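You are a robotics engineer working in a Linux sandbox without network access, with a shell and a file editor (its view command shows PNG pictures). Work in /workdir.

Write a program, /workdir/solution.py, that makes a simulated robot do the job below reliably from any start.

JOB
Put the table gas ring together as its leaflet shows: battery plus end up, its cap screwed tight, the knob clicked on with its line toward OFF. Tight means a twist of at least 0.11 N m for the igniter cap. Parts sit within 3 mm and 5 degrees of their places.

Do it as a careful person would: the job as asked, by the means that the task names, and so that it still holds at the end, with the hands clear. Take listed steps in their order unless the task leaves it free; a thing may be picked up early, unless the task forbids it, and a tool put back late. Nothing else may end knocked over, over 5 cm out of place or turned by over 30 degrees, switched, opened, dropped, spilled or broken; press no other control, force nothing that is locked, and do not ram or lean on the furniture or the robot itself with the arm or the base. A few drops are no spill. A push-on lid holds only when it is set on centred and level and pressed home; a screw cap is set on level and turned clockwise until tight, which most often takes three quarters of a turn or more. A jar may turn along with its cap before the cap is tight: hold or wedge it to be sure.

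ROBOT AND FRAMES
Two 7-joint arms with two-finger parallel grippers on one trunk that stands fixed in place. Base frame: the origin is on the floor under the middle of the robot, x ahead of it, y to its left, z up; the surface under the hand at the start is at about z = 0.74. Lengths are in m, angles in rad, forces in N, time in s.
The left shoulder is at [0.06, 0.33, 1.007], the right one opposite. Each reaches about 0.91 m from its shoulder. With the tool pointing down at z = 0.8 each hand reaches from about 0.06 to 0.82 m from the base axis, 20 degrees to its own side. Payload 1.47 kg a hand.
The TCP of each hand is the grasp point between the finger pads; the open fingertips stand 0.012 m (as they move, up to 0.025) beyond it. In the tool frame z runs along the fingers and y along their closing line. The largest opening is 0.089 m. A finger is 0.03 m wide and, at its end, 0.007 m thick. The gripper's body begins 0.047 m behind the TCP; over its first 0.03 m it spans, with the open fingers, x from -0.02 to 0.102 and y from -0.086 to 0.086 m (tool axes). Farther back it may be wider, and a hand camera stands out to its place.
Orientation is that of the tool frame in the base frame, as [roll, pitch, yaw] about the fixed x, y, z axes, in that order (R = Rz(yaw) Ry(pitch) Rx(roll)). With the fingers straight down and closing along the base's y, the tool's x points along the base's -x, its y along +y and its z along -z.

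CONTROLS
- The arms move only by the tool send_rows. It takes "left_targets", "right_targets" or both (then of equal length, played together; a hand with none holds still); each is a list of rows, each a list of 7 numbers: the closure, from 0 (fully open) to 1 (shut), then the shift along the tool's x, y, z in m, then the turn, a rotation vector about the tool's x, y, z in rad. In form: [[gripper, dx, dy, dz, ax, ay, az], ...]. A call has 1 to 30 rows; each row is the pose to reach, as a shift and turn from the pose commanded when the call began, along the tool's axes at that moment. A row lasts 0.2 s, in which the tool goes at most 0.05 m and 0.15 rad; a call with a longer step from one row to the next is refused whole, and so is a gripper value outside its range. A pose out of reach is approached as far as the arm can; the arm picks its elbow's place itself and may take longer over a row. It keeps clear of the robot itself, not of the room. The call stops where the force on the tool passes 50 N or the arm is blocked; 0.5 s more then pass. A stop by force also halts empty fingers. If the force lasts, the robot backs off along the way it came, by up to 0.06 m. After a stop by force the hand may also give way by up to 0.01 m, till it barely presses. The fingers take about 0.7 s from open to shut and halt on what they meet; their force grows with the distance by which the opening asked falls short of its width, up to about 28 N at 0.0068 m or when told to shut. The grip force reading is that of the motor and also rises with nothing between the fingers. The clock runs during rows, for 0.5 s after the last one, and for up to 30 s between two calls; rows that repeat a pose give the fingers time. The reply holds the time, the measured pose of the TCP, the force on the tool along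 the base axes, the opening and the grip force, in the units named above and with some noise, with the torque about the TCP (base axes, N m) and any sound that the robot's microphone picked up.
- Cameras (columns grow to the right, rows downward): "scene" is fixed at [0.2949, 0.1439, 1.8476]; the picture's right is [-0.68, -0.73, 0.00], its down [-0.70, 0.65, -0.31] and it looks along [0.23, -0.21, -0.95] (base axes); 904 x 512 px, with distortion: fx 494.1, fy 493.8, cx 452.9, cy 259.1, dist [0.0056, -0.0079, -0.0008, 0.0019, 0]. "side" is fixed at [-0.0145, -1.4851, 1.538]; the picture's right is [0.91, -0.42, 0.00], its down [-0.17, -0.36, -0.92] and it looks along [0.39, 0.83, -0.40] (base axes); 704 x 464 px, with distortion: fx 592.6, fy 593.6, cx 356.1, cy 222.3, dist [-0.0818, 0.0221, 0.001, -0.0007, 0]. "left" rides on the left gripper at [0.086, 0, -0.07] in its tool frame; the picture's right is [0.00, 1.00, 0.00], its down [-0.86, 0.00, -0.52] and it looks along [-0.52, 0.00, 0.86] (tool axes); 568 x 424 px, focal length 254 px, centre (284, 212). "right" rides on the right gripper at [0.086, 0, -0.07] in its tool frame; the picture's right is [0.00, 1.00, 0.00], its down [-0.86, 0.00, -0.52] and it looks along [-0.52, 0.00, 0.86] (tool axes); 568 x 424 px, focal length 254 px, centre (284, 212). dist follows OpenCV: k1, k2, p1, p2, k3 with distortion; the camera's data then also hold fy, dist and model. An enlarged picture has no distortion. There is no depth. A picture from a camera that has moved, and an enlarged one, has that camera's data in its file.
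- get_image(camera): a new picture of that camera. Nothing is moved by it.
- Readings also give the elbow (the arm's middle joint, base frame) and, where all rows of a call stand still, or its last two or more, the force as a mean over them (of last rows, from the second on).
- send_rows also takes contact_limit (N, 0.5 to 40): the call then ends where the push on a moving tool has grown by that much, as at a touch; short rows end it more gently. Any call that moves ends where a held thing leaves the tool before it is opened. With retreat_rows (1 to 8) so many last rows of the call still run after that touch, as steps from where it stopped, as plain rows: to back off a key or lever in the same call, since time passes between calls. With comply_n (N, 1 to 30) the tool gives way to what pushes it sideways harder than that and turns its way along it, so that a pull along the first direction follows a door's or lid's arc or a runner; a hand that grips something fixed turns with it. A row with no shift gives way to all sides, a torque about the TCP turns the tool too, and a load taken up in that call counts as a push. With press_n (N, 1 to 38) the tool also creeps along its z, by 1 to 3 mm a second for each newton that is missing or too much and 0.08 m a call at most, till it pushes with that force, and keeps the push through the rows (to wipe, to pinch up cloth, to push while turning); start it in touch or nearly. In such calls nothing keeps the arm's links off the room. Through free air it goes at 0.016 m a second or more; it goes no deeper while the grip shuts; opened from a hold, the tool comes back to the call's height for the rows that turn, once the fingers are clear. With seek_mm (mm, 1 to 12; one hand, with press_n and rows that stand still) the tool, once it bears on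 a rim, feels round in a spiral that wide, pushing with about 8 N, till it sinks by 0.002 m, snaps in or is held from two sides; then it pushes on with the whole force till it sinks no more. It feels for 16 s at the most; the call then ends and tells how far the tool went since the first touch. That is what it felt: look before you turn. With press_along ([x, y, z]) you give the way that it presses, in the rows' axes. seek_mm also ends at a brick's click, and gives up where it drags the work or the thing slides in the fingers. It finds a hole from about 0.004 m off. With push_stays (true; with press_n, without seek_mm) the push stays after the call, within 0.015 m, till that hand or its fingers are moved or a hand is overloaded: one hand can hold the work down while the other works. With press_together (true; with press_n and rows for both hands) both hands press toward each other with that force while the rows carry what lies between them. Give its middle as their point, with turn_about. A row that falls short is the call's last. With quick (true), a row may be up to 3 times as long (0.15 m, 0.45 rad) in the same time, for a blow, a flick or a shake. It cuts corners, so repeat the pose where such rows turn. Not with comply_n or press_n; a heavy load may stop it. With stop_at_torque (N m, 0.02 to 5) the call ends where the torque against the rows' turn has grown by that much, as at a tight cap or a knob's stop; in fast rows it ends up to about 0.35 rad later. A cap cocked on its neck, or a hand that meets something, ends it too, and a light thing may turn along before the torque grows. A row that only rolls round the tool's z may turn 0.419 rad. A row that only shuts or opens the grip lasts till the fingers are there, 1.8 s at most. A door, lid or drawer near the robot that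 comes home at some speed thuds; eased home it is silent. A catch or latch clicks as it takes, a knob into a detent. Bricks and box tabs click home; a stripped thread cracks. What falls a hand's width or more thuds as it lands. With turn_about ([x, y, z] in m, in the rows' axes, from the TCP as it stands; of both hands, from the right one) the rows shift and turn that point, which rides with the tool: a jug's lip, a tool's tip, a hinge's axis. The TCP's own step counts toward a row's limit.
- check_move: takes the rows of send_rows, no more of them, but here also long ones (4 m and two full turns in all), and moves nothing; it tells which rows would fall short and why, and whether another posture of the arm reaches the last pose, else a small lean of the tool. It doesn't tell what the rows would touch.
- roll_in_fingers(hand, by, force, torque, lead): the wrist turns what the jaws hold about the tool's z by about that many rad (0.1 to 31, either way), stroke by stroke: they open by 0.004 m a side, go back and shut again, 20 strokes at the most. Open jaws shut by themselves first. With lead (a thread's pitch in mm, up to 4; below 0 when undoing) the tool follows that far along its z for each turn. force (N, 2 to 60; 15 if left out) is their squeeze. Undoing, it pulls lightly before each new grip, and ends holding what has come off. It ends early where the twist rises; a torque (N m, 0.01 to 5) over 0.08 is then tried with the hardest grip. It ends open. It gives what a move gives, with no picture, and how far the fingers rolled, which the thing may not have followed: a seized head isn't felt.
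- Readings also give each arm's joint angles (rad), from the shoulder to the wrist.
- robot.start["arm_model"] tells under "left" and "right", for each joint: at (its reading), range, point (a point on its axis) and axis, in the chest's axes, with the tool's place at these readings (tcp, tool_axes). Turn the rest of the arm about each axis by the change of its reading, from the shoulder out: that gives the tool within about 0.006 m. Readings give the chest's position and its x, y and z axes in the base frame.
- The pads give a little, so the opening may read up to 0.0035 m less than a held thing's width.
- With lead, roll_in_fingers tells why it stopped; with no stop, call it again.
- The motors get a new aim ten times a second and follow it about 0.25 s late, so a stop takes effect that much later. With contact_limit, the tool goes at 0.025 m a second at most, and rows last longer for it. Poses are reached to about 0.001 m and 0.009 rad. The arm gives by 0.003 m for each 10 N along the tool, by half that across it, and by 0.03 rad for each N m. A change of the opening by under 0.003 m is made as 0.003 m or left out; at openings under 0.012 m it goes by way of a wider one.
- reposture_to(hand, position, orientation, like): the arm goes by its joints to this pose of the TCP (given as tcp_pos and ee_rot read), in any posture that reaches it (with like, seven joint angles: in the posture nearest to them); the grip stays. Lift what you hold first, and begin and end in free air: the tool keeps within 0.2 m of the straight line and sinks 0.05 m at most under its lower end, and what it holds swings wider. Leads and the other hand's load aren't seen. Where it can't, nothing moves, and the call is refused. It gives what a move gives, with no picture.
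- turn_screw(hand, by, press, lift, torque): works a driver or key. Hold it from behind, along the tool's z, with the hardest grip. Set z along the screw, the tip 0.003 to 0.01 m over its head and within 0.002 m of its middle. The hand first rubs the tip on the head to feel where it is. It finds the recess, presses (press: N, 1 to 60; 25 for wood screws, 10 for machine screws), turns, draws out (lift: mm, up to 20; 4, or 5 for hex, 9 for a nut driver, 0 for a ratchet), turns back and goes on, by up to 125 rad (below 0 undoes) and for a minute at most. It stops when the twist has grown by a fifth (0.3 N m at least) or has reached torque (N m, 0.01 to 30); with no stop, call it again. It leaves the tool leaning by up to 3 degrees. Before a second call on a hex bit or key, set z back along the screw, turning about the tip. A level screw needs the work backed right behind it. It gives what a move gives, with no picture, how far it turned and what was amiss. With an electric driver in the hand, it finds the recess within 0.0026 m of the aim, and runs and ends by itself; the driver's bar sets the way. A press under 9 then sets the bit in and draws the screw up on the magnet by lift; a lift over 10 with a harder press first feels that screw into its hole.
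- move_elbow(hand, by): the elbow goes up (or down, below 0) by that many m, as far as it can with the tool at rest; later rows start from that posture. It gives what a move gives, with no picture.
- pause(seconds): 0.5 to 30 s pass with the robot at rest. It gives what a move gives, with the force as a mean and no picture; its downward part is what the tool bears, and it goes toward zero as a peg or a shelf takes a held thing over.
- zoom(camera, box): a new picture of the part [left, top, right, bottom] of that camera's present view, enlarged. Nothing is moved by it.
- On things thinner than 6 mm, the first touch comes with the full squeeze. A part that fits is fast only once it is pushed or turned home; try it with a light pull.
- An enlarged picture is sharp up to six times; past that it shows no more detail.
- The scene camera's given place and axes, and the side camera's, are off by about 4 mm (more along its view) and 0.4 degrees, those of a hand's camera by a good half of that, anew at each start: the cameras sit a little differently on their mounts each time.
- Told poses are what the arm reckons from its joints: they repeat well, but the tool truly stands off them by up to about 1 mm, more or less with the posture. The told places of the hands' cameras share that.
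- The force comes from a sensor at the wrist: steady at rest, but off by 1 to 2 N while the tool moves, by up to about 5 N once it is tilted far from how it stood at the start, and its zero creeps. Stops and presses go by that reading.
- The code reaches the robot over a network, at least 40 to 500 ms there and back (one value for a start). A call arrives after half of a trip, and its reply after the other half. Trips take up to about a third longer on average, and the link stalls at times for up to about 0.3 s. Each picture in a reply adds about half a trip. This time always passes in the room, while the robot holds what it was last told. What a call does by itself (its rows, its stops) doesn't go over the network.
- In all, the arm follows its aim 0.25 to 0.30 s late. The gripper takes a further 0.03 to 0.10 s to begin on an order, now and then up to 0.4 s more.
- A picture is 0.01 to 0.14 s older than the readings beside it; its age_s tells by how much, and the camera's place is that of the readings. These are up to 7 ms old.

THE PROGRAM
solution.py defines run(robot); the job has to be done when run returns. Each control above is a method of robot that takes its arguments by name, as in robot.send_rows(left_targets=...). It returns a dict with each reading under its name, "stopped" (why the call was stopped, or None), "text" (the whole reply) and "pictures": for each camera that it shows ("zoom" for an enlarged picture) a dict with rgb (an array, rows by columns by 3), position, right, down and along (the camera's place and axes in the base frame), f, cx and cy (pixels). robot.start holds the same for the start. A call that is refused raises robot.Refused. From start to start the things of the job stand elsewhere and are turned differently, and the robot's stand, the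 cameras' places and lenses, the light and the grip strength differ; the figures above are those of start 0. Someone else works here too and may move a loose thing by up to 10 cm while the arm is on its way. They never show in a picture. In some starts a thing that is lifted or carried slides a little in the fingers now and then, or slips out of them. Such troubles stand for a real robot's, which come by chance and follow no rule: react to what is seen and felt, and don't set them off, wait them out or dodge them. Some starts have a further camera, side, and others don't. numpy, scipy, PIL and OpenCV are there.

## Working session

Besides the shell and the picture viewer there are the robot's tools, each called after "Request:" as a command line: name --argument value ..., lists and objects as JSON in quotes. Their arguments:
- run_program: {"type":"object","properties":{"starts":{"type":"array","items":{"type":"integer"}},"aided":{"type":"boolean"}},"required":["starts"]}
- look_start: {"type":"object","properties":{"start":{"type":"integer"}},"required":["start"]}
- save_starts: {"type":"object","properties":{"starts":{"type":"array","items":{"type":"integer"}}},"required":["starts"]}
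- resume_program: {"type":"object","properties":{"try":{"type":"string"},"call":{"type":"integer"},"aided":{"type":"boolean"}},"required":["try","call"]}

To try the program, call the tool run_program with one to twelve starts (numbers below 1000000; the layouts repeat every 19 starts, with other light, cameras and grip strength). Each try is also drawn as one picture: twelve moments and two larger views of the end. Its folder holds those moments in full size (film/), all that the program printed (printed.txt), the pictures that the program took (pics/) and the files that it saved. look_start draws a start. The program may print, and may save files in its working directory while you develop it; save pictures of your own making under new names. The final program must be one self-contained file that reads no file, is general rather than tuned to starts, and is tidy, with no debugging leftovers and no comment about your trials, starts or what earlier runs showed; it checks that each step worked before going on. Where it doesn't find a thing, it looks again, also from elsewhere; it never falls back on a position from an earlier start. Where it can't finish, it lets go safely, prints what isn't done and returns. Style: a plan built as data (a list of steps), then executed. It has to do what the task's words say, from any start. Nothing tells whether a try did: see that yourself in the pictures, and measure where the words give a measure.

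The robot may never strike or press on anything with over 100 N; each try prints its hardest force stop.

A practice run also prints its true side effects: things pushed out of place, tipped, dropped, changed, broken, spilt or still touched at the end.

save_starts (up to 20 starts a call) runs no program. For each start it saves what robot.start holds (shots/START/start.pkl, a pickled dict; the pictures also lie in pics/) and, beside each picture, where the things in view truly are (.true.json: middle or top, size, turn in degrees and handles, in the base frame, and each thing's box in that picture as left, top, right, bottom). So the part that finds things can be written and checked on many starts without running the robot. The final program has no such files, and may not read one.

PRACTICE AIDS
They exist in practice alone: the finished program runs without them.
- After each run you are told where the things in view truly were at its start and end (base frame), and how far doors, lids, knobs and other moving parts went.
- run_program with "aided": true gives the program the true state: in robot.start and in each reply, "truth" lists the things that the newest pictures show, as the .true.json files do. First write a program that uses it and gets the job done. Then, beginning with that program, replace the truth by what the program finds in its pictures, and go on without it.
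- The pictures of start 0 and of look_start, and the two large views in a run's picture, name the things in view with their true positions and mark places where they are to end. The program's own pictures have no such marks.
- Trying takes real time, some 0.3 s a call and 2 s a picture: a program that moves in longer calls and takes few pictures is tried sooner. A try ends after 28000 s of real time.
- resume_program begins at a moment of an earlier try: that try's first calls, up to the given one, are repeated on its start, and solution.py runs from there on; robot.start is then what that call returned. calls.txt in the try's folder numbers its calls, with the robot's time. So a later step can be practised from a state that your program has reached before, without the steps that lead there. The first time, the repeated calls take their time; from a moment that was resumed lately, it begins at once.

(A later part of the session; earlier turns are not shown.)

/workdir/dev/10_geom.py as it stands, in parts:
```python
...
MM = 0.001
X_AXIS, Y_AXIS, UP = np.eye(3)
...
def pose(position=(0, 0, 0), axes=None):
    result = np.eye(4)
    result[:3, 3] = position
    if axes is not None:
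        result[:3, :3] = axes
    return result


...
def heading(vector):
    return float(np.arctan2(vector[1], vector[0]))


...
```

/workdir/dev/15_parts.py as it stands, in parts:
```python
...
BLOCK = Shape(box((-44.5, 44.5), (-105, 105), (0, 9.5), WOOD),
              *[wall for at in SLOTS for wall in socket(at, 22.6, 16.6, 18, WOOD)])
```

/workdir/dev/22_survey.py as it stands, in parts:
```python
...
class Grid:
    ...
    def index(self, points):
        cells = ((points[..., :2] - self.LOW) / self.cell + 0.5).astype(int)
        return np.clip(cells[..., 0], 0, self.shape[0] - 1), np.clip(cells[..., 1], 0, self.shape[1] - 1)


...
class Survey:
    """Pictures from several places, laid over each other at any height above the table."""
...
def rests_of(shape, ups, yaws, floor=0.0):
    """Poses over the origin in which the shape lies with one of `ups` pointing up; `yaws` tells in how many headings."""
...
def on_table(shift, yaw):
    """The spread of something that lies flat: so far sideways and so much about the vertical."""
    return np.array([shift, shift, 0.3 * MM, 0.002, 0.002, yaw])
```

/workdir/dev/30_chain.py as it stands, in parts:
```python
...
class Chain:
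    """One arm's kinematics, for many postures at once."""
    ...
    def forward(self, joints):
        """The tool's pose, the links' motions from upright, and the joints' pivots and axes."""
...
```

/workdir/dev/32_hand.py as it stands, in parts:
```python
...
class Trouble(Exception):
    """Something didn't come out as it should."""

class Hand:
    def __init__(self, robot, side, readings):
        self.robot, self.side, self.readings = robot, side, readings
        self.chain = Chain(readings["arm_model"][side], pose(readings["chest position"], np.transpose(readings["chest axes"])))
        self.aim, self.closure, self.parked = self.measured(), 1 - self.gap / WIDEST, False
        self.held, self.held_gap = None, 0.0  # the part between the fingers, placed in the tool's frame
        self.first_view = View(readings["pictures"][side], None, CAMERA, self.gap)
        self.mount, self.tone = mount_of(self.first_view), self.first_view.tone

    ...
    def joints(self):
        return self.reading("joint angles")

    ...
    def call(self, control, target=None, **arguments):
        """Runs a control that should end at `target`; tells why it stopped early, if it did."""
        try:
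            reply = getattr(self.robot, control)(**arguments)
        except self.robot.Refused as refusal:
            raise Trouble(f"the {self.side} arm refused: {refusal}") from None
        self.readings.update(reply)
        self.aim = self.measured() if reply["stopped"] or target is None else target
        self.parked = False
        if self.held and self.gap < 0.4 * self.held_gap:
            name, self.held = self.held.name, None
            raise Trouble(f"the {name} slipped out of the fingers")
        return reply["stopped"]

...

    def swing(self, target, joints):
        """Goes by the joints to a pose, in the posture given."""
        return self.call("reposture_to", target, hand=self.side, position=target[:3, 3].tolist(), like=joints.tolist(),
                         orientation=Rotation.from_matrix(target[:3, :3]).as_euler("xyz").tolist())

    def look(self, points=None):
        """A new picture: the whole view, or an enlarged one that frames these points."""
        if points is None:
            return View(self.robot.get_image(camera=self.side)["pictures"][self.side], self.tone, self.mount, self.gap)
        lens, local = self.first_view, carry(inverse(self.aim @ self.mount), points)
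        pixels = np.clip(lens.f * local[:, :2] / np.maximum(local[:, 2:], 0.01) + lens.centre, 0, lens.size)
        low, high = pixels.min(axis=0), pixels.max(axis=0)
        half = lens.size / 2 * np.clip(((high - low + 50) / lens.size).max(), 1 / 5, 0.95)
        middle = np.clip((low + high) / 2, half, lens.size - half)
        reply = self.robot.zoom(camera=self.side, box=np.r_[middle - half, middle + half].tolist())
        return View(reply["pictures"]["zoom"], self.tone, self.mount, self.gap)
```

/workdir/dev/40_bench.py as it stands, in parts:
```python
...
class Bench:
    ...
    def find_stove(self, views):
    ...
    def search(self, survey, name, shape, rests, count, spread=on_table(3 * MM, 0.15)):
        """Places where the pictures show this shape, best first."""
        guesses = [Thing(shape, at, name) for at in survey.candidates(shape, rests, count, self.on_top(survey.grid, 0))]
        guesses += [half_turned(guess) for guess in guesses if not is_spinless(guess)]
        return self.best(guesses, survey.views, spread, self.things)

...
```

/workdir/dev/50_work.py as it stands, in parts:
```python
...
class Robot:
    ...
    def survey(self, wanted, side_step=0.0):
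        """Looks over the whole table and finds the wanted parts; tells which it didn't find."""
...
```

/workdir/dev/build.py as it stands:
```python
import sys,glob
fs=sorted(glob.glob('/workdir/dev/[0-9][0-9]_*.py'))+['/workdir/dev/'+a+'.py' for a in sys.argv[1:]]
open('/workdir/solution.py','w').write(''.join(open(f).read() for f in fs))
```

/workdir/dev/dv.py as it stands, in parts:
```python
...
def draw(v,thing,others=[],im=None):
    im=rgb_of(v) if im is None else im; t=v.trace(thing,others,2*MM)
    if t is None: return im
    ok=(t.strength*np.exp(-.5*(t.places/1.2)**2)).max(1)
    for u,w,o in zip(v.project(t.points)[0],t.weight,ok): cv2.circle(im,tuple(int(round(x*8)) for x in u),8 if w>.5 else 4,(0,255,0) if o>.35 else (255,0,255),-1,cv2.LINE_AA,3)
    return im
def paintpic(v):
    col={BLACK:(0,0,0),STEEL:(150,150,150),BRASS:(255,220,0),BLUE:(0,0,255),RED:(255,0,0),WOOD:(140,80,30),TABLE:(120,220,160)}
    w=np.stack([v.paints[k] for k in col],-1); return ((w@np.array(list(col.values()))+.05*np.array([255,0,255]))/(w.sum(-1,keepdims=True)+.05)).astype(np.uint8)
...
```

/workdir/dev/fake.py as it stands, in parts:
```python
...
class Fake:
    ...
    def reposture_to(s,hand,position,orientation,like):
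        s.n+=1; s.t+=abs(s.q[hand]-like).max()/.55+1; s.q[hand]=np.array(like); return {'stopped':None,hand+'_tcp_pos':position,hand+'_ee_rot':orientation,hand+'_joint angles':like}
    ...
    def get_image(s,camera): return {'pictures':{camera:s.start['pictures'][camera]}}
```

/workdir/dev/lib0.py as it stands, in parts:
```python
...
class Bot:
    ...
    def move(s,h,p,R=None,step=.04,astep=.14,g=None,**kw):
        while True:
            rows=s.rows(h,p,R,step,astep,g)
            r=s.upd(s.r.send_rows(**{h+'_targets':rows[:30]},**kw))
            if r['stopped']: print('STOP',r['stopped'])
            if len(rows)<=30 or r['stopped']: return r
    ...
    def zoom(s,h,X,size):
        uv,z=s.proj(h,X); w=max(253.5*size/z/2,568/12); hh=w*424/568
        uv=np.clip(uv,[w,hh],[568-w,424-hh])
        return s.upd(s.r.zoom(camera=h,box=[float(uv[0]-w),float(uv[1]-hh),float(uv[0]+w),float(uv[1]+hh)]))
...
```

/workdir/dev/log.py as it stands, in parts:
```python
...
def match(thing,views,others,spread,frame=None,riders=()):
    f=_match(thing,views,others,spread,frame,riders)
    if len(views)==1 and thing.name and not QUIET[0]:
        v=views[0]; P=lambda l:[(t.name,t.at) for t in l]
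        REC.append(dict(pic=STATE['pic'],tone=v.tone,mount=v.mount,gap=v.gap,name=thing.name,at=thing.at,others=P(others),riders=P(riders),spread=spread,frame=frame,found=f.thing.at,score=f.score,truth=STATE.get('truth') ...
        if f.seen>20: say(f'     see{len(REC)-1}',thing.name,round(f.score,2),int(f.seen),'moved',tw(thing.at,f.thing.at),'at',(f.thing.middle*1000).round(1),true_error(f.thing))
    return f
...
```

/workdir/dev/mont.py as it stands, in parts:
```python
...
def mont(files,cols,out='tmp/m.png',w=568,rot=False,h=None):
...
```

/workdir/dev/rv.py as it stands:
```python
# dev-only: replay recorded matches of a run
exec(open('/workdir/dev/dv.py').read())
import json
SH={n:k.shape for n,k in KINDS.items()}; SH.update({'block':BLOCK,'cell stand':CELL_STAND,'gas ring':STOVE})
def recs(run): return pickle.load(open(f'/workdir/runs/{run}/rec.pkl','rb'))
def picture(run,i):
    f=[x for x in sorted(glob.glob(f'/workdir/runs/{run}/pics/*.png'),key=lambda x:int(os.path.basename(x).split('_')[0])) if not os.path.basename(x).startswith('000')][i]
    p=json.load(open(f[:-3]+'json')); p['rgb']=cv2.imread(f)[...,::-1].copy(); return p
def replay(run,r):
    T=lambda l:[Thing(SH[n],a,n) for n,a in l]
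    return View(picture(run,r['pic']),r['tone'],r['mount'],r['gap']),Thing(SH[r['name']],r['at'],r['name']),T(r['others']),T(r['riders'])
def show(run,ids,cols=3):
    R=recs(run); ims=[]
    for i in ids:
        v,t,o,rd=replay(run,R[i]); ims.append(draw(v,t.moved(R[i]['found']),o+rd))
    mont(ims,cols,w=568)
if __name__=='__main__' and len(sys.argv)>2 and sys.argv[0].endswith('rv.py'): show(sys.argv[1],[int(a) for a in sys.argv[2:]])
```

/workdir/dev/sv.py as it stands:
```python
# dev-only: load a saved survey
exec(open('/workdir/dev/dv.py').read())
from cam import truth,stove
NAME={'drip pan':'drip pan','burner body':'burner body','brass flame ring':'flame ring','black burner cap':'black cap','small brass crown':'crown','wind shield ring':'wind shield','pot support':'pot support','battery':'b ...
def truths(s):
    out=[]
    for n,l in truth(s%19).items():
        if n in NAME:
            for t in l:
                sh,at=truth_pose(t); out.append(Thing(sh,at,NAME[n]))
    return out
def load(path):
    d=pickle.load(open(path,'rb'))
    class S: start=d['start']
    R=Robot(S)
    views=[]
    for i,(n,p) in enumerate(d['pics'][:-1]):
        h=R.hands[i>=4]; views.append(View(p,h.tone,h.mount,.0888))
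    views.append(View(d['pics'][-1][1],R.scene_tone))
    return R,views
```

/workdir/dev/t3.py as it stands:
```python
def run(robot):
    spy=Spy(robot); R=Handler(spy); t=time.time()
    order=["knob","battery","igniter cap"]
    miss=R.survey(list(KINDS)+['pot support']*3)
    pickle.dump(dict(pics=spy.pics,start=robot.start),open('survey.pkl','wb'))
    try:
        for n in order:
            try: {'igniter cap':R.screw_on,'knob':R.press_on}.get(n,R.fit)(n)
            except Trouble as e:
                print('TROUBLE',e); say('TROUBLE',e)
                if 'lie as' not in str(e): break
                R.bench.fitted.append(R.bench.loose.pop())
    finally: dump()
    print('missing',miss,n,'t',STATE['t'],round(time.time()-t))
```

```bash
cd /workdir; grep -v "   off" runs/011_start0/log.txt | awk '/LEG knob/,/LEG battery/' | cut -c1-200; grep -A12 "LEG igniter" runs/011_start0/log.txt | grep LEG; grep REFUSED runs/011_start*/log.txt; grep "STOCK" runs/011_start0/log.txt | cut -c1-700
```

```text
[45] LEG knob left 0.4 tilt 0 final [578. -94. 796.] 0 s
[63]   #30 repo r [ 427.9 -483.  1089.6] F [-0.1  0.4  0.2] g 88.8  
[66]   #31 repo r [ 300.3 -450.2 1130.3] F [-0.1  0.1  0.2] g 88.8  
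[68]   #32 repo l [ 299.5  280.2 1169. ] F [ 0.5  0.  -0.2] g 88.8  
[69]   #33 repo l [ 448.8  158.2 1120. ] F [ 0.2 -0.7 -0.1] g 88.8  
[72]   #34 repo l [ 443.3 -146.1  868.8] F [ 0.2 -0.3  0.2] g 88.8  
[73]   #35 send l [ 443.3 -145.8  868.7] F [ 0.2 -0.2 -0.2] g 25.6  
[73]      see0 knob 0.82 119 moved [ 1.  -0.8 -0.1 -0.  -0.   1.1] at [ 444.3 -146.5  753.6] ERR [ 0.3 -1.5 -0.4] tilt 0/0.0
[73]      see1 flame ring 0.77 270 moved [ 0.6 -0.4  0.   0.  -0.  -0.2] at [ 570.3 -184.1  747. ] ERR [ 0.3 -1.1 -0. ] tilt 0/0.0
[73]      see2 battery 0.56 73 moved [ 0.4 -0.8  0.  -0.  -0.   0.1] at [ 460.4 -251.2  764.9] ERR [ 0.4 -1.2 -0.1] tilt 0/0.0
[74]   #37 send l [ 444.1 -146.6  868.5] F [0.5 0.  0. ] g 25.6  
[78]   #38 send l [ 444.  -146.5  780.8] F [ 0.5 -0.2  0.1] g 25.6 {'contact_limit': 5.0} 
[80]   #39 send l [ 444.  -146.6  781.1] F [ 0.4 -0.2  0.2] g 12.0  
[81]   #40 send l [ 444.3 -146.6  806.4] F [ 0.4 -0.6 -0.5] g 12.0  
[83]   #41 send l [ 444.3 -146.7  868.3] F [ 0.6 -0.3 -0.7] g 12.0  
[83]      see3 knob 0.62 212 moved [-0.2  0.4 -0.3 -0.8 -0.3 -0.1] at [ 444.  -146.3  840.8] ERR [-0.  -1.3 -0.2] tilt 0/0.0
[83]      see4 knob 0.66 210 moved [-0.2  0.4 -1.  -2.3 -0.9  0.3] at [ 443.8 -145.9  840.1] ERR [-0.2 -0.9 -0.9] tilt 0/0.0
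[85]   #43 repo l [578.6 -94.1 885.7] F [ 0.  -0.2 -0.2] g 12.0  
[85]      see5 knob 0.73 124 moved [-0.3  0.  -0.4  0.   0.   0. ] at [577.2 -94.7 857.5] ERR [ 0.2 -0.7 -1.5] tilt 1/0.0
[85]      see6 knob 0.75 121 moved [-1.8  0.  -2.4  0.1 -0.2  0.1] at [575.6 -94.7 855.6] ERR [-1.4 -0.7 -3.4] tilt 1/0.0
[85]      see7 gas ring 0.7 148 moved [ 1.1 -0.2  0.4 -0.   0.  -0.1] at [630.9   9.4 784. ] ERR [-10.1  -0.6   0. ] tilt 0/0.1
[87]   #45 send l [580.5 -94.1 858.3] F [ 0.4 -0.4 -0.4] g 12.0 {'contact_limit': 5.0} 
[87]      see8 knob 0.73 118 moved [-0.3  0.  -0.4 -0.  -0.1 -0. ] at [578.4 -95.  829.6] ERR [ 0.4 -1.  -1.4] tilt 1/0.0
[87]      see9 knob 0.75 115 moved [-1.5  0.  -2.1 -0.  -0.7 -0. ] at [576.9 -95.  827.8] ERR [-1.1 -1.  -3.2] tilt 1/0.0
[87]      see10 gas ring 0.67 100 moved [ 0.4  0.   0.7  0.  -0.1  0.1] at [631.2   9.4 784.7] ERR [-9.8 -0.6  0.7] tilt 0/0.2
[90]   #47 send l [580.4 -93.9 840.4] F [ 0.1 -0.2 -0.4] g 12.0 {'contact_limit': 5.0} stopped in row 7 (left hand): TOUCH; the commanded pose now lies on the row's line, as far along as the tool got
[90]      lacking 0.9
[92]   #48 send l [580.5 -94.1 840.1] F [-5.9  4.5 12. ] g 12.0 {'press_n': 12} 
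[92]      lacking 0.6
[94]   #49 send l [580.4 -94.2 839.9] F [-11.5   9.5  24.4] g 12.0 {'press_n': 25} 
[94]      lacking 0.4
[96]   #50 send l [581.1 -93.8 837.4] F [-16.9  15.6  36.4] g 12.0 {'press_n': 37}  heard: snap
[96]      lacking -2.1
[98]   #51 send l [581.1 -93.8 837.3] F [-15.   13.6  30.9] g 12.0 {'contact_limit': 4} 
[100]   #52 send l [580.8 -93.8 837.3] F [ 0.3 -0.4 -0.2] g 20.8  
[102]   #53 send l [580.3 -94.3 865.7] F [ 0.5 -0.2 -0.8] g 20.8  
[102]      see11 gas ring 0.68 113 moved [ 0.7  0.   0.6  0.1 -0.1  0.1] at [632.    9.4 785.3] ERR [-9.  -0.6  1.3] tilt 0/0.3
[102]      see12 knob 0.84 147 moved [-0.5  0.3 -0.   0.  -0.8 -0. ] at [579.2 -94.4 811. ] ERR [ 1.2 -0.4 -1. ] tilt 0/0.0
[102]      see13 knob 0.86 145 moved [-1.5  0.3 -1.7  0.  -1.8 -0.2] at [578.  -94.4 809.3] ERR [-0.  -0.4 -2.7] tilt 0/0.0
[102] LEG battery right 0.6 tilt 0 final [684. -95. 796.] 1 s
[134] LEG igniter cap left 4.0 tilt 0 station [ 482. -126.  755.] 42 s
[202] LEG igniter cap left 3.5 tilt 29 station [466.  52. 740.] 4 s
runs/011_start0/log.txt:[221] REFUSED reposture_to it found no way there; nothing moved {'position': [0.458, 0.039, 0.812], 'like': [1.011, 0.685, 0.0, 1.757, -0.883, 1.452, 2.532], 'orientation': [3.14, -1.051, 1.049]} from ([0.4574, -0.1513, 0.854], [-3.141, 0.522, -2.36], [1.018, 0.749, 0.052, 1.333, -0.565, 1.265, -1.07])
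runs/011_start4/log.txt:[131] REFUSED reposture_to it found no way there; nothing moved {'position': [0.353, 0.043, 0.821], 'like': [0.187, 0.298, 0.39, 2.423, -1.522, -0.267, 0.633], 'orientation': [2.996, -0.573, 1.527]} from ([0.345, 0.0502, 0.8317], [2.955, -0.209, 1.894], [0.714, 0.108, 0.204, 2.452, 0.14, 0.314, -1.086])
[45] STOCK missing ['pot support', 'pot support', 'pot support', 'pot support'] 14 [('flame ring', [570, -184, 747], np.float64(1.0)), ('knob', [443, -146, 754], np.float64(1.0)), ('igniter cap', [525, 190, 755], np.float64(0.0)), ('black cap', [502, -347, 747], np.float64(1.0)), ('drip pan', [675, 286, 748], np.float64(1.0)), ('crown', [835, -347, 751], np.float64(1.0)), ('burner body', [626, -275, 758], np.float64(1.0)), ('battery', [460, -250, 765], np.float64(1.0)), ('wind shield', [479, 303, 760], np.float64(1.0)), ('cell stand', [465, -41, 750], np.float64(1.0))]
```

```bash
cd /workdir; cat > dev/e6.py <<'E'
def run(robot):
    S=pickle.load(open('/workdir/shots/0/start.pkl','rb')); st=robot.start
    left=st['left_finger_gap']<.033 and st['left_finger_gap']>.028
    h='left' if left else 'right'
    if not left: S=pickle.load(open('/workdir/shots/4/start.pkl','rb'))
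    ch=Chain(S['arm_model'][h],pose(S['chest position'],np.transpose(S['chest axes'])))
    q0=np.array(st[h+'_joint angles']); q1=np.array([1.011, 0.685, 0.0, 1.757, -0.883, 1.452, 2.532] if left else [0.187, 0.298, 0.39, 2.423, -1.522, -0.267, 0.633])
    for f in np.linspace(0,1,7)[1:]:
        q=q0+(q1-q0)*f; T=ch.forward(q[None])[0][0]
        try:
            r=robot.reposture_to(hand=h,position=T[:3,3].tolist(),orientation=Rotation.from_matrix(T[:3,:3]).as_euler('xyz').tolist(),like=q.tolist())
            print(round(f,2),'ok',T[:3,3],round(r['time'],1),np.round(np.array(r[h+'_joint angles'])-q,2),r['stopped'])
        except robot.Refused as e: print(round(f,2),'refused',T[:3,3],e)
E
python3 dev/build.py log e6; tail -2 runs/011_start0/calls.txt runs/011_start4/calls.txt 2>/dev/null || (tail -n2 runs/011_start0/calls.txt; tail -n2 runs/011_start4/calls.txt)
```

```text
107 221.1 s send_rows
108 221.2 s zoom
74 129.6 s reposture_to
75 131.0 s reposture_to
```

Request:
resume_program --try "011_start0" --call 107

```text
start 0: the program ran to its end; ended at 231 s after 6 calls; force stops 0; side effects: igniter cap is still touched; picture: runs/012_start0/film.png
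truly, at the start (base frame, m): drip pan middle [0.674, 0.287, 0.748], turned -119.0 degrees; burner body middle [0.626, -0.274, 0.758], turned 4.0 degrees; brass flame ring middle [0.57, -0.183, 0.747], turned 82.0 degrees; black burner cap middle [0.502, -0.346, 0.747], turned -84.0 degrees; small brass crown middle [0.836, -0.347, 0.751], turned 23.0 degrees; wind shield ring middle [0.478, 0.303, 0.76], turned -15.0 degrees; pot support middle [0.725, -0.184, 0.789], turned -3.0 degrees; pot support middle [0.722, -0.236, 0.789], turned -3.0 degrees; pot support middle [0.72, -0.288, 0.789], turned -3.0 degrees; pot support middle [0.717, -0.34, 0.789], turned -3.0 degrees; battery middle [0.46, -0.25, 0.765], turned 121.0 degrees; igniter cap middle [0.524, 0.191, 0.755], turned -109.0 degrees; gas knob middle [0.444, -0.145, 0.754], turned -164.0 degrees; wooden cell stand middle [0.465, -0.04, 0.75], turned -90.0 degrees; pump head middle [0.486, -0.535, 0.751], turned -90.0 degrees; table gas ring middle [0.641, 0.01, 0.784], turned -90.0 degrees
truly, at the end (base frame, m): drip pan middle [0.674, 0.287, 0.748], turned -119.0 degrees; burner body middle [0.626, -0.274, 0.758], turned 4.0 degrees; brass flame ring middle [0.57, -0.183, 0.747], turned 82.0 degrees; black burner cap middle [0.502, -0.346, 0.747], turned -84.0 degrees; small brass crown middle [0.836, -0.347, 0.751], turned 23.0 degrees; wind shield ring middle [0.478, 0.303, 0.76], turned -15.0 degrees; pot support middle [0.725, -0.184, 0.789], turned -3.0 degrees; pot support middle [0.722, -0.236, 0.789], turned -3.0 degrees; pot support middle [0.72, -0.288, 0.789], turned -3.0 degrees; pot support middle [0.717, -0.34, 0.789], turned -3.0 degrees; battery middle [0.682, -0.094, 0.821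], turned -165.0 degrees; igniter cap middle [0.465, 0.051, 0.797], turned 150.0 degrees; gas knob middle [0.578, -0.094, 0.812], turned -90.0 degrees; wooden cell stand middle [0.465, -0.04, 0.75], turned -90.0 degrees; table gas ring middle [0.641, 0.01, 0.784], turned -90.0 degrees; wooden drying block middle [0.726, -0.263, 0.754], turned -93.0 degrees
0.17 ok [ 0.458 -0.12   0.841] 222.6 [ 0.   -0.    0.    0.   -0.01  0.    0.  ] None
0.33 ok [ 0.459 -0.087  0.83 ] 224.2 [-0.  0.  0. -0.  0.  0. -0.] None
0.5 ok [ 0.459 -0.055  0.822] 225.8 [ 0.01  0.   -0.01 -0.01  0.01  0.   -0.01] None
0.67 ok [ 0.459 -0.023  0.816] 227.3 [ 0.   -0.   -0.01  0.    0.   -0.   -0.  ] None
0.83 ok [0.459 0.008 0.813] 228.9 [ 0.02  0.   -0.02  0.    0.01 -0.   -0.  ] None
1.0 ok [0.458 0.038 0.812] 230.5 [ 0.01  0.   -0.01 -0.    0.01 -0.   -0.01] None
```

Request:
resume_program --try "011_start4" --call 75

```text
start 4: the program ran to its end; ended at 138 s after 6 calls; force stops 0; side effects: none; picture: runs/013_start4/film.png
truly, at the start (base frame, m): drip pan middle [0.578, 0.302, 0.748], turned -98.0 degrees; burner body middle [0.411, -0.192, 0.758], turned 144.0 degrees; brass flame ring middle [0.525, -0.436, 0.747], turned -5.0 degrees; black burner cap middle [0.495, -0.279, 0.747], turned -92.0 degrees; small brass crown middle [0.784, -0.301, 0.751], turned 92.0 degrees; wind shield ring middle [0.371, 0.254, 0.76], turned 79.0 degrees; pot support middle [0.592, -0.175, 0.789], turned 6.0 degrees; pot support middle [0.598, -0.227, 0.789], turned 6.0 degrees; pot support middle [0.603, -0.279, 0.789], turned 6.0 degrees; pot support middle [0.608, -0.331, 0.789], turned 6.0 degrees; battery middle [0.391, 0.054, 0.765], turned 49.0 degrees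; igniter cap middle [0.34, 0.054, 0.755], turned -133.0 degrees; gas knob middle [0.473, -0.35, 0.754], turned 74.0 degrees; table gas ring middle [0.541, 0.01, 0.784], turned -90.0 degrees; soap pump middle [0.605, -0.53, 0.824], turned -90.0 degrees; wooden drying block middle [0.605, -0.252, 0.754], turned -84.0 degrees
truly, at the end (base frame, m): drip pan middle [0.578, 0.302, 0.748], turned -98.0 degrees; burner body middle [0.411, -0.192, 0.758], turned 144.0 degrees; brass flame ring middle [0.525, -0.436, 0.747], turned -5.0 degrees; black burner cap middle [0.495, -0.279, 0.747], turned -92.0 degrees; small brass crown middle [0.784, -0.301, 0.751], turned 92.0 degrees; wind shield ring middle [0.371, 0.254, 0.76], turned 79.0 degrees; pot support middle [0.592, -0.175, 0.789], turned 6.0 degrees; pot support middle [0.598, -0.227, 0.789], turned 6.0 degrees; pot support middle [0.603, -0.279, 0.789], turned 6.0 degrees; pot support middle [0.608, -0.331, 0.789], turned 6.0 degrees; battery middle [0.582, -0.093, 0.821], turned 5.0 degrees; igniter cap middle [0.392, 0.046, 0.76], turned -166.0 degrees; gas knob middle [0.478, -0.094, 0.812], turned -90.0 degrees; wooden cell stand middle [0.365, -0.04, 0.75], turned -90.0 degrees; table gas ring middle [0.541, 0.01, 0.784], turned -90.0 degrees; wooden drying block middle [0.605, -0.252, 0.754], turned -84.0 degrees
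0.17 ok [0.375 0.049 0.834] 132.2 [ 0.01  0.   -0.01 -0.   -0.   -0.    0.  ] None
0.33 ok [0.394 0.052 0.836] 133.5 [ 0.   -0.   -0.01  0.   -0.01 -0.01  0.  ] None
0.5 ok [0.4   0.056 0.836] 134.7 [-0.01 -0.    0.01  0.    0.03 -0.   -0.03] None
0.67 ok [0.394 0.058 0.833] 135.9 [ 0.   -0.    0.01  0.01  0.05 -0.   -0.04] None
0.83 ok [0.377 0.055 0.828] 137.1 [-0.02 -0.    0.03  0.02  0.1   0.   -0.1 ] None
1.0 ok [0.353 0.043 0.821] 137.9 [ 0.08 -0.04 -0.01  0.03  0.39  0.1  -0.39] stopped (right hand): the held thing left the tool; the commanded pose is now the measured one
```

```bash
cd /workdir; python3 - <<'E'
s=open('dev/32_hand.py').read()
old=s[s.index("    def swing("):s.index("    def look(")]
new='''    def swing(self, target, joints):
        """Goes by the joints to a pose, in the posture given; in two halves if the arm finds no way in one."""
        try:
            return self.call("reposture_to", target, hand=self.side, position=target[:3, 3].tolist(), like=joints.tolist(),
                             orientation=Rotation.from_matrix(target[:3, :3]).as_euler("xyz").tolist())
        except Refusal:
            if abs(joints - self.joints).max() < 0.3:
                raise
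        halfway = (self.joints + joints) / 2
        return self.swing(self.chain.forward(halfway[None])[0][0], halfway) or self.swing(target, joints)

'''
s=s.replace(old,new)
s=s.replace('''class Hand:''','''class Refusal(Trouble):
    """An arm won't make a move."""


class Hand:''').replace('raise Trouble(f"the {self.side} arm refused','raise Refusal(f"the {self.side} arm refused')
open('dev/32_hand.py','w').write(s)
E
sed -i 's/order=\["knob","battery","igniter cap"\]/order=["battery","igniter cap","knob"]/' dev/t3.py
python3 dev/build.py log t3
cat > tmp/a.py <<'E'
exec(open('dev/sv.py').read())
R,views=load('runs/011_start0/survey.pkl'); B=R.bench
B.find_stove(views); close=views[:-1]; S=Survey(close,B.things,3*MM)
T=[t for t in truths(0) if t.name=='block'][0]
for f in B.search(S,'block',BLOCK,rests_of(BLOCK,[UP],[36]),8): print(round(f.score,2),f.thing.middle,np.degrees(heading(f.thing.at[:3,0])).round())
print('true',T.middle,np.degrees(heading(T.at[:3,0])), match(T,close,B.things,on_table(3*MM,.1)).score)
mont([paintpic(v) for v in close[4:]]+[draw(v,T,B.things) for v in close[4:]],4,w=400)
E
python3 tmp/a.py
```

```text
Traceback (most recent call last):
  File "/workdir/tmp/a.py", line 4, in <module>
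    T=[t for t in truths(0) if t.name=='block'][0]
      ~~~~~~~~~~~~~~~~~~~~~~~~~~~~~~~~~~~~~~~~~^^^
IndexError: list index out of range
```

Request:
run_program --starts '[4,2]' --aided true

```text
start 4: the program ran to its end; ended at 228 s after 103 calls; force stops 0; side effects: none; picture: runs/014_start4/film.png
truly, at the start (base frame, m): drip pan middle [0.578, 0.302, 0.748], turned -98.0 degrees; burner body middle [0.411, -0.192, 0.758], turned 144.0 degrees; brass flame ring middle [0.525, -0.436, 0.747], turned -5.0 degrees; black burner cap middle [0.495, -0.279, 0.747], turned -92.0 degrees; small brass crown middle [0.784, -0.301, 0.751], turned 92.0 degrees; wind shield ring middle [0.371, 0.254, 0.76], turned 79.0 degrees; pot support middle [0.592, -0.175, 0.789], turned 6.0 degrees; pot support middle [0.598, -0.227, 0.789], turned 6.0 degrees; pot support middle [0.603, -0.279, 0.789], turned 6.0 degrees; pot support middle [0.608, -0.331, 0.789], turned 6.0 degrees; battery middle [0.391, 0.054, 0.765], turned 49.0 degrees; igniter cap middle [0.34, 0.054, 0.755], turned -133.0 degrees; gas knob middle [0.473, -0.35, 0.754], turned 74.0 degrees; table gas ring middle [0.541, 0.01, 0.784], turned -90.0 degrees; soap pump middle [0.605, -0.53, 0.824], turned -90.0 degrees; wooden drying block middle [0.605, -0.252, 0.754], turned -84.0 degrees
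truly, at the end (base frame, m): drip pan middle [0.578, 0.302, 0.748], turned -98.0 degrees; burner body middle [0.411, -0.192, 0.758], turned 144.0 degrees; brass flame ring middle [0.525, -0.436, 0.747], turned -5.0 degrees; black burner cap middle [0.495, -0.279, 0.747], turned -92.0 degrees; small brass crown middle [0.784, -0.301, 0.751], turned 92.0 degrees; wind shield ring middle [0.371, 0.254, 0.76], turned 79.0 degrees; pot support middle [0.592, -0.175, 0.789], turned 6.0 degrees; pot support middle [0.598, -0.227, 0.789], turned 6.0 degrees; pot support middle [0.603, -0.279, 0.789], turned 6.0 degrees; pot support middle [0.608, -0.331, 0.789], turned 6.0 degrees; battery middle [0.583, -0.093, 0.821], turned 21.0 degrees; igniter cap middle [0.583, -0.094, 0.835], turned -172.0 degrees; gas knob middle [0.479, -0.094, 0.812], turned -90.0 degrees; table gas ring middle [0.541, 0.01, 0.784], turned -90.0 degrees; wooden cell stand middle [0.365, -0.04, 0.75], turned -90.0 degrees; wooden drying block middle [0.605, -0.252, 0.754], turned -84.0 degrees
TROUBLE the igniter cap doesn't lie as it should
missing [] knob t 227.4 218

start 2: the program ran to its end; ended at 254 s after 107 calls; force stops 0; side effects: none; picture: runs/014_start2/film.png
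truly, at the start (base frame, m): drip pan middle [0.629, 0.279, 0.748], turned 88.0 degrees; burner body middle [0.484, -0.362, 0.758], turned 94.0 degrees; brass flame ring middle [0.571, -0.356, 0.747], turned 176.0 degrees; black burner cap middle [0.393, -0.427, 0.747], turned -72.0 degrees; small brass crown middle [0.526, -0.2, 0.751], turned 106.0 degrees; wind shield ring middle [0.442, 0.304, 0.76], turned 51.0 degrees; pot support middle [0.661, -0.204, 0.789], turned 4.0 degrees; pot support middle [0.665, -0.256, 0.789], turned 4.0 degrees; pot support middle [0.668, -0.308, 0.789], turned 4.0 degrees; pot support middle [0.672, -0.36, 0.789], turned 4.0 degrees; battery middle [0.59, -0.248, 0.765], turned 55.0 degrees; igniter cap middle [0.454, -0.21, 0.755], turned 100.0 degrees; gas knob middle [0.476, -0.291, 0.754], turned 3.0 degrees; pump head middle [0.436, -0.535, 0.751], turned -90.0 degrees; wooden cell stand middle [0.415, -0.04, 0.75], turned -90.0 degrees; soap pump middle [0.655, -0.53, 0.824], turned -90.0 degrees
truly, at the end (base frame, m): drip pan middle [0.629, 0.279, 0.748], turned 88.0 degrees; burner body middle [0.484, -0.362, 0.758], turned 94.0 degrees; brass flame ring middle [0.571, -0.356, 0.747], turned 176.0 degrees; black burner cap middle [0.393, -0.427, 0.747], turned -72.0 degrees; small brass crown middle [0.526, -0.2, 0.751], turned 106.0 degrees; wind shield ring middle [0.442, 0.304, 0.76], turned 51.0 degrees; pot support middle [0.661, -0.204, 0.789], turned 4.0 degrees; pot support middle [0.665, -0.256, 0.789], turned 4.0 degrees; pot support middle [0.668, -0.308, 0.789], turned 4.0 degrees; pot support middle [0.672, -0.36, 0.789], turned 4.0 degrees; battery middle [0.632, -0.094, 0.821], turned 85.0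 degrees; igniter cap middle [0.632, -0.094, 0.835], turned 47.0 degrees; gas knob middle [0.528, -0.094, 0.812], turned -90.0 degrees; table gas ring middle [0.591, 0.01, 0.784], turned -90.0 degrees; wooden cell stand middle [0.415, -0.04, 0.75], turned -90.0 degrees; wooden drying block middle [0.672, -0.282, 0.754], turned -86.0 degrees
TROUBLE the igniter cap doesn't lie as it should
missing [] knob t 253.8 237
```

View /workdir/tmp/m.png

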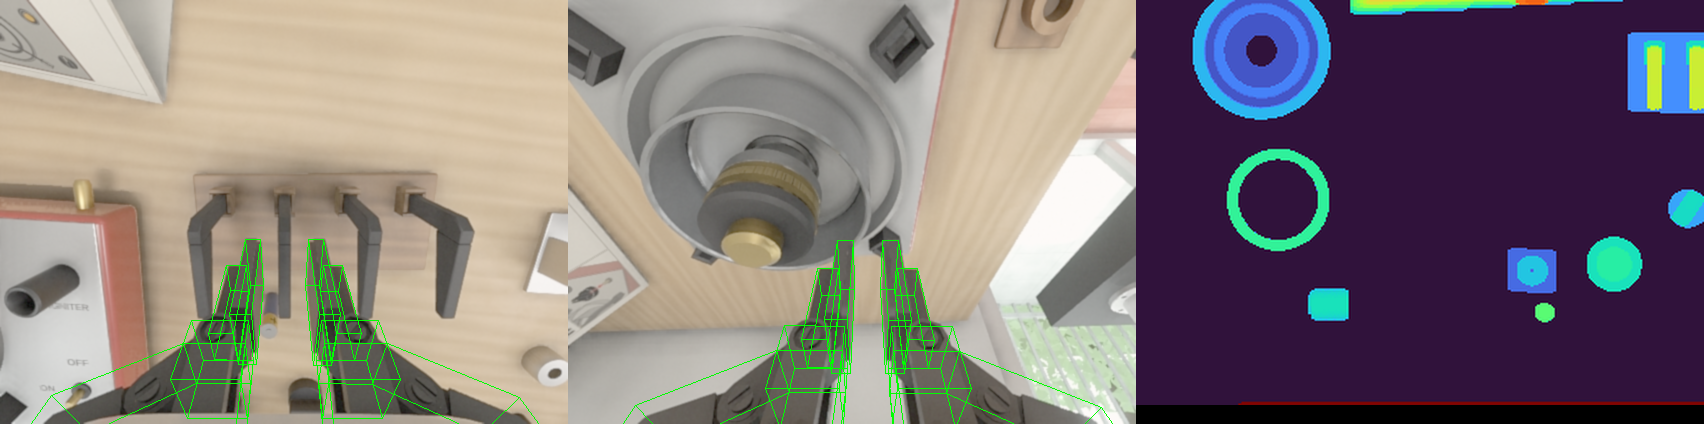

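```bash
cd /workdir; for s in 4 2; do grep -v "   off" runs/014_start$s/log.txt | awk '/LEG igniter.*final/,/LEG knob/' | tail -n +16 | cut -c1-420; grep -v "   off" runs/014_start$s/log.txt | awk '/LEG knob/,0' | grep -A1 "press_n\|TOUCH" | cut -c1-150; done; grep -h "REFUSED\|LEG ign" runs/014_start*/log.txt | cut -c1-100
```

```text
[126]   #71 repo r [583.1 -93.3 903. ] F [-0.8  0.2  0.2] g 30.4  
[126]      see25 igniter cap 0.36 147 moved [-0.3 -1.2 -0.1 -0.9  0.2 -0. ] at [582.8 -95.1 885.3] ERR [ 0.8 -1.1 -2.7] tilt 1/0.0
[126]      see26 igniter cap 0.39 146 moved [-1.2 -3.3 -1.3 -2.3  1.  -0. ] at [582.2 -96.8 884.1] ERR [ 0.2 -2.8 -3.9] tilt 1/0.0
[126]      see27 gas ring 0.74 221 moved [-0.5  0.7 -0.3  0.   0.   0. ] at [530.9  10.  782.9] ERR [-10.1  -0.   -1.1] tilt 0/0.3
[128]   #73 send r [583.1 -92.  896.5] F [-0.7  0.2  0.1] g 30.4 {'contact_limit': 5.0} 
[128]      see28 igniter cap 0.37 153 moved [-0.1 -0.4 -0.3 -0.3  0.1 -0. ] at [583.3 -93.9 878.6] ERR [ 0.3 -0.9 -2.4] tilt 0/0.0
[128]      see29 igniter cap 0.37 155 moved [-0.7 -2.  -1.6 -0.9  0.6  0. ] at [582.9 -95.3 877.3] ERR [-0.1 -2.3 -3.7] tilt 0/0.0
[128]      see30 gas ring 0.8 200 moved [ 0.2  0.1 -0.1  0.  -0.  -0. ] at [531.1  10.  782.8] ERR [-9.9  0.  -1.2] tilt 0/0.2
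[132]   #75 send r [582.9 -92.7 861.7] F [0.  0.2 0. ] g 30.4 {'contact_limit': 5.0} stopped in row 15 (right hand): TOUCH; the commanded pose now lies on the row's line, as far along as the tool got
[132]      lacking 5.0
[134]   #76 send r [583.2 -92.3 861.3] F [-4.3 -1.5  7.7] g 30.4 {'press_n': 8} 
[134]      lacking 4.6
[176]   #77 roll r [582.9 -95.2 850.5] F [-0.2  0.1  0.3] g 45.1 {'by': 12, 'force': 20, 'torque': 0.2, 'lead': 2} 
[176]      TEXT ['time: 176.1', 'fingers rolled: 12.008', 'strokes: 5']
[189]   #79 roll r [582.6 -94.8 850.7] F [-0.6 -0.1  0.5] g 44.8 {'by': 12, 'force': 20, 'torque': 0.2, 'lead': 2} the twist at the wrist rose to the torque asked for
[189]      TEXT ['time: 189.4', 'fingers rolled: 0.175', 'strokes: 2', 'stopped: the twist at the wrist rose to the torque asked for']
[192]   #81 send r [582.2 -95.7 900.4] F [-1.  -0.2 -0.4] g 44.8  
[192]      see31 gas ring 0.74 221 moved [-0.5 -0.9  0.6  0.   0.1  0. ] at [530.7   9.1 783.4] ERR [-10.3  -0.9  -0.6] tilt 0/0.2
[192]      see32 igniter cap 0.24 138 moved [-0.2 -0.1 -0.2 -0.1  0.2 -0. ] at [582.6 -94.8 839.6] ERR [ 0.6 -0.8  4.6] tilt 0/0.0
[192]      see33 igniter cap 0.69 163 moved [ 1.  -0.5 -9.6 -2.2 -1.2  0. ] at [583.3 -94.4 830.2] ERR [ 1.3 -0.4 -4.8] tilt 0/0.0
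[192] TROUBLE the igniter cap doesn't lie as it should
[192] LEG knob right 0.9 tilt 0 final [479. -95. 796.] 0 s
[216]   #96 send r [477.3 -94.5 840.5] F [-0.2 -0.1  0.8] g 11.9 {'contact_limit': 5.0} stopped in row 8 (right hand): TOUCH; the commanded pose now l
[216]      lacking 0.6
[218]   #97 send r [477.3 -94.2 840.3] F [-2.5 -1.5 11. ] g 11.9 {'press_n': 12} 
[218]      lacking 0.4
[220]   #98 send r [477.5 -94.1 840.2] F [-10.1  -4.9  25.1] g 11.9 {'press_n': 25} 
[220]      lacking 0.3
[222]   #99 send r [477.2 -94.3 838.8] F [-15.3  -7.7  35.4] g 11.9 {'press_n': 37}  heard: snap
[222]      lacking -1.1
[138]      see34 igniter cap 0.69 168 moved [ 0.7  1.6 -0.8  1.1 -0.5 -0. ] at [633.6 -92.1 885.6] ERR [ 0.6  1.9 -3.4] tilt 1/0.0
[138]      see35 gas ring 0.69 291 moved [-0.8 -1.   0.1 -0.1  0.1  0. ] at [580.    9.6 784.7] ERR [-11.   -0.4   0.7] tilt 0/0.2
[140]   #77 send r [631.8 -97.6 897.9] F [-0.1  0.5  0.1] g 30.4 {'contact_limit': 5.0} 
[140]      see36 igniter cap 0.71 167 moved [ 0.2  0.3 -0.3  0.1 -0.1 -0. ] at [632.4 -95.1 880.4] ERR [ 0.4  0.9 -3.6] tilt 0/0.0
[140]      see37 igniter cap 0.71 166 moved [ 0.6  0.8 -0.8  0.2 -0.5  0. ] at [632.6 -94.6 879.9] ERR [ 0.6  1.4 -4.1] tilt 0/0.0
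[140]      see38 gas ring 0.7 287 moved [ 0.1 -0.3 -0.1 -0.   0.  -0. ] at [580.1   9.3 784.6] ERR [-10.9  -0.7   0.6] tilt 0/0.2
[144]   #79 send r [632.  -95.  855.7] F [0.1 3.4 1.2] g 30.4 {'contact_limit': 5.0} 
[144]      lacking -1.7
[146]   #80 send r [631.5 -94.9 852.7] F [-3.6  1.7  7.8] g 30.4 {'press_n': 8} 
[146]      lacking -4.7
[200]   #81 roll r [631.7 -93.4 850. ] F [-0.3  0.6  0.4] g 45.2 {'by': 12, 'force': 20, 'torque': 0.2, 'lead': 2} 
[200]      TEXT ['time: 199.7', 'fingers rolled: 12.008', 'strokes: 5']
[213]   #83 roll r [631.8 -93.1 850.1] F [-0.2  0.8  0.2] g 46.0 {'by': 12, 'force': 20, 'torque': 0.2, 'lead': 2} the twist at the wrist rose to the torque asked for
[213]      TEXT ['time: 213.0', 'fingers rolled: 0.175', 'strokes: 2', 'stopped: the twist at the wrist rose to the torque asked for']
[215]   #85 send r [631.8 -93.6 900. ] F [-0.2  0.7  0.2] g 46.0  
[215]      see39 gas ring 0.74 215 moved [-0.2  0.  -0.4 -0.   0.  -0.2] at [579.8   9.4 784.2] ERR [-11.2  -0.6   0.2] tilt 0/0.1
[215]      see40 igniter cap 0.25 143 moved [-0.1  0.1 -0.3 -0.2 -0.1 -0. ] at [631.3 -94.8 839.9] ERR [-0.7 -0.8  4.9] tilt 0/0.0
[215]      see41 igniter cap 0.7 150 moved [  0.2   1.7 -10.1   0.1  -0.5  -0. ] at [631.4 -93.3 830.1] ERR [-0.6  0.7 -4.9] tilt 0/0.0
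[215] TROUBLE the igniter cap doesn't lie as it should
[215] LEG knob right 0.8 tilt 0 final [527. -94. 796.] 0 s
[242]   #100 send r [528.8 -94.8 840.7] F [-0.7  1.4  1. ] g 12.0 {'contact_limit': 5.0} stopped in row 8 (right hand): TOUCH; the commanded pose now 
[242]      lacking 1.5
[244]   #101 send r [528.9 -94.6 840.4] F [-6.8 -0.3 11.6] g 12.0 {'press_n': 12} 
[244]      lacking 1.2
[246]   #102 send r [528.7 -94.1 839. ] F [-14.7  -4.1  25.5] g 12.0 {'press_n': 25}  heard: snap
[246]      lacking -0.2
[248]   #103 send r [529.1 -94.3 838.1] F [-18.8  -7.   36.5] g 12.0 {'press_n': 37} 
[248]      lacking -1.1
[87] LEG igniter cap right 3.9 tilt 29 station [420.  50. 740.] 3 s
[118] LEG igniter cap right 0.6 tilt 0 final [633. -94. 818.] 1 s
[80] LEG igniter cap right 5.0 tilt 29 station [ 384. -300.  740.] 3 s
[109] LEG igniter cap right 1.1 tilt 0 final [583. -95. 818.] 1 s
```

```bash
cd /workdir; cat > dev/e6.py <<'E'
def run(robot):
    h='right'
    def tr():
        r=robot.get_image(camera=h); t=[t for t in r['truth'] if t['name']=='igniter cap'][0]; return {k:v for k,v in t.items() if k not in('name','box')}
    print(tr())
    for k in range(8):
        r=robot.roll_in_fingers(hand=h,by=2.0,force=20,torque=0.2,lead=2); t=tr()
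        print(r['time'],r['right_tcp_pos'],r['right_wrist_torque'],round(r['right_joint angles'][6],2),[l for l in r['text'].split('\n') if not l.startswith(('left_','right_','chest','time'))],t['centre'],t.get('yaw'))
        if r['stopped']: break
    robot.zoom(camera=h,box=[184,130,384,280])
E
python3 dev/build.py log e6; python3 dev/rv.py 014_start2 36 41 39
```

```text
(no output)
```

Request:
resume_program --try "014_start2" --call 80 --aided true

```text
start 2: the program ran to its end; ended at 300 s after 16 calls; force stops 0; side effects: none; picture: runs/015_start2/film.png
truly, at the start (base frame, m): drip pan middle [0.629, 0.279, 0.748], turned 88.0 degrees; burner body middle [0.484, -0.362, 0.758], turned 94.0 degrees; brass flame ring middle [0.571, -0.356, 0.747], turned 176.0 degrees; black burner cap middle [0.393, -0.427, 0.747], turned -72.0 degrees; small brass crown middle [0.526, -0.2, 0.751], turned 106.0 degrees; wind shield ring middle [0.442, 0.304, 0.76], turned 51.0 degrees; pot support middle [0.661, -0.204, 0.789], turned 4.0 degrees; pot support middle [0.665, -0.256, 0.789], turned 4.0 degrees; pot support middle [0.668, -0.308, 0.789], turned 4.0 degrees; pot support middle [0.672, -0.36, 0.789], turned 4.0 degrees; battery middle [0.59, -0.248, 0.765], turned 55.0 degrees; igniter cap middle [0.454, -0.21, 0.755], turned 100.0 degrees; gas knob middle [0.476, -0.291, 0.754], turned 3.0 degrees; pump head middle [0.436, -0.535, 0.751], turned -90.0 degrees; wooden cell stand middle [0.415, -0.04, 0.75], turned -90.0 degrees; soap pump middle [0.655, -0.53, 0.824], turned -90.0 degrees
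truly, at the end (base frame, m): drip pan middle [0.629, 0.279, 0.748], turned 88.0 degrees; burner body middle [0.484, -0.362, 0.758], turned 94.0 degrees; brass flame ring middle [0.571, -0.356, 0.747], turned 176.0 degrees; black burner cap middle [0.393, -0.427, 0.747], turned -72.0 degrees; small brass crown middle [0.526, -0.2, 0.751], turned 106.0 degrees; wind shield ring middle [0.442, 0.304, 0.76], turned 51.0 degrees; pot support middle [0.661, -0.204, 0.789], turned 4.0 degrees; pot support middle [0.665, -0.256, 0.789], turned 4.0 degrees; pot support middle [0.668, -0.308, 0.789], turned 4.0 degrees; pot support middle [0.672, -0.36, 0.789], turned 4.0 degrees; battery middle [0.631, -0.095, 0.821], turned 85.0 degrees; igniter cap middle [0.631, -0.095, 0.835], turned 46.0 degrees; gas knob middle [0.476, -0.291, 0.754], turned 3.0 degrees; table gas ring middle [0.59, 0.01, 0.784], turned -90.0 degrees; wooden drying block middle [0.672, -0.282, 0.754], turned -86.0 degrees; wooden cell stand middle [0.415, -0.04, 0.75], turned -90.0 degrees
{'centre': [0.632, -0.094, 0.838], 'size': [0.031, 0.03, 0.041], 'yaw': 45.0, 'tilt': 0, 'foot_top_z': [0.818, 0.859]}
170.0 [0.6318, -0.0931, 0.8517] [-0.09, 0.0, 0.0] 2.11 ['fingers rolled: 2.007', 'strokes: 3'] [0.631, -0.094, 0.838] -68.0
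193.0 [0.6318, -0.0927, 0.852] [-0.11, 0.01, 0.0] 2.0 ['fingers rolled: 2.007', 'strokes: 3'] [0.631, -0.094, 0.837] 177.0
217.5 [0.6316, -0.0931, 0.852] [-0.14, 0.0, 0.0] 1.88 ['fingers rolled: 2.007', 'strokes: 3'] [0.631, -0.094, 0.837] 63.0
234.2 [0.6312, -0.094, 0.8512] [-0.07, 0.0, 0.0] 2.74 ['fingers rolled: 2.007', 'strokes: 2'] [0.631, -0.094, 0.836] -52.0
256.7 [0.6311, -0.094, 0.851] [-0.05, -0.06, 0.0] 2.64 ['fingers rolled: 2.007', 'strokes: 2'] [0.631, -0.094, 0.835] -167.0
278.8 [0.6309, -0.0936, 0.8505] [-0.09, -0.01, 0.0] 2.53 ['fingers rolled: 2.007', 'strokes: 2'] [0.631, -0.095, 0.835] 79.0
299.3 [0.6309, -0.0935, 0.8505] [-0.06, -0.05, 0.0] 2.09 ['fingers rolled: 0.349', 'strokes: 2', 'stopped: the twist at the wrist rose to the torque asked for'] [0.631, -0.095, 0.835] 46.0
```

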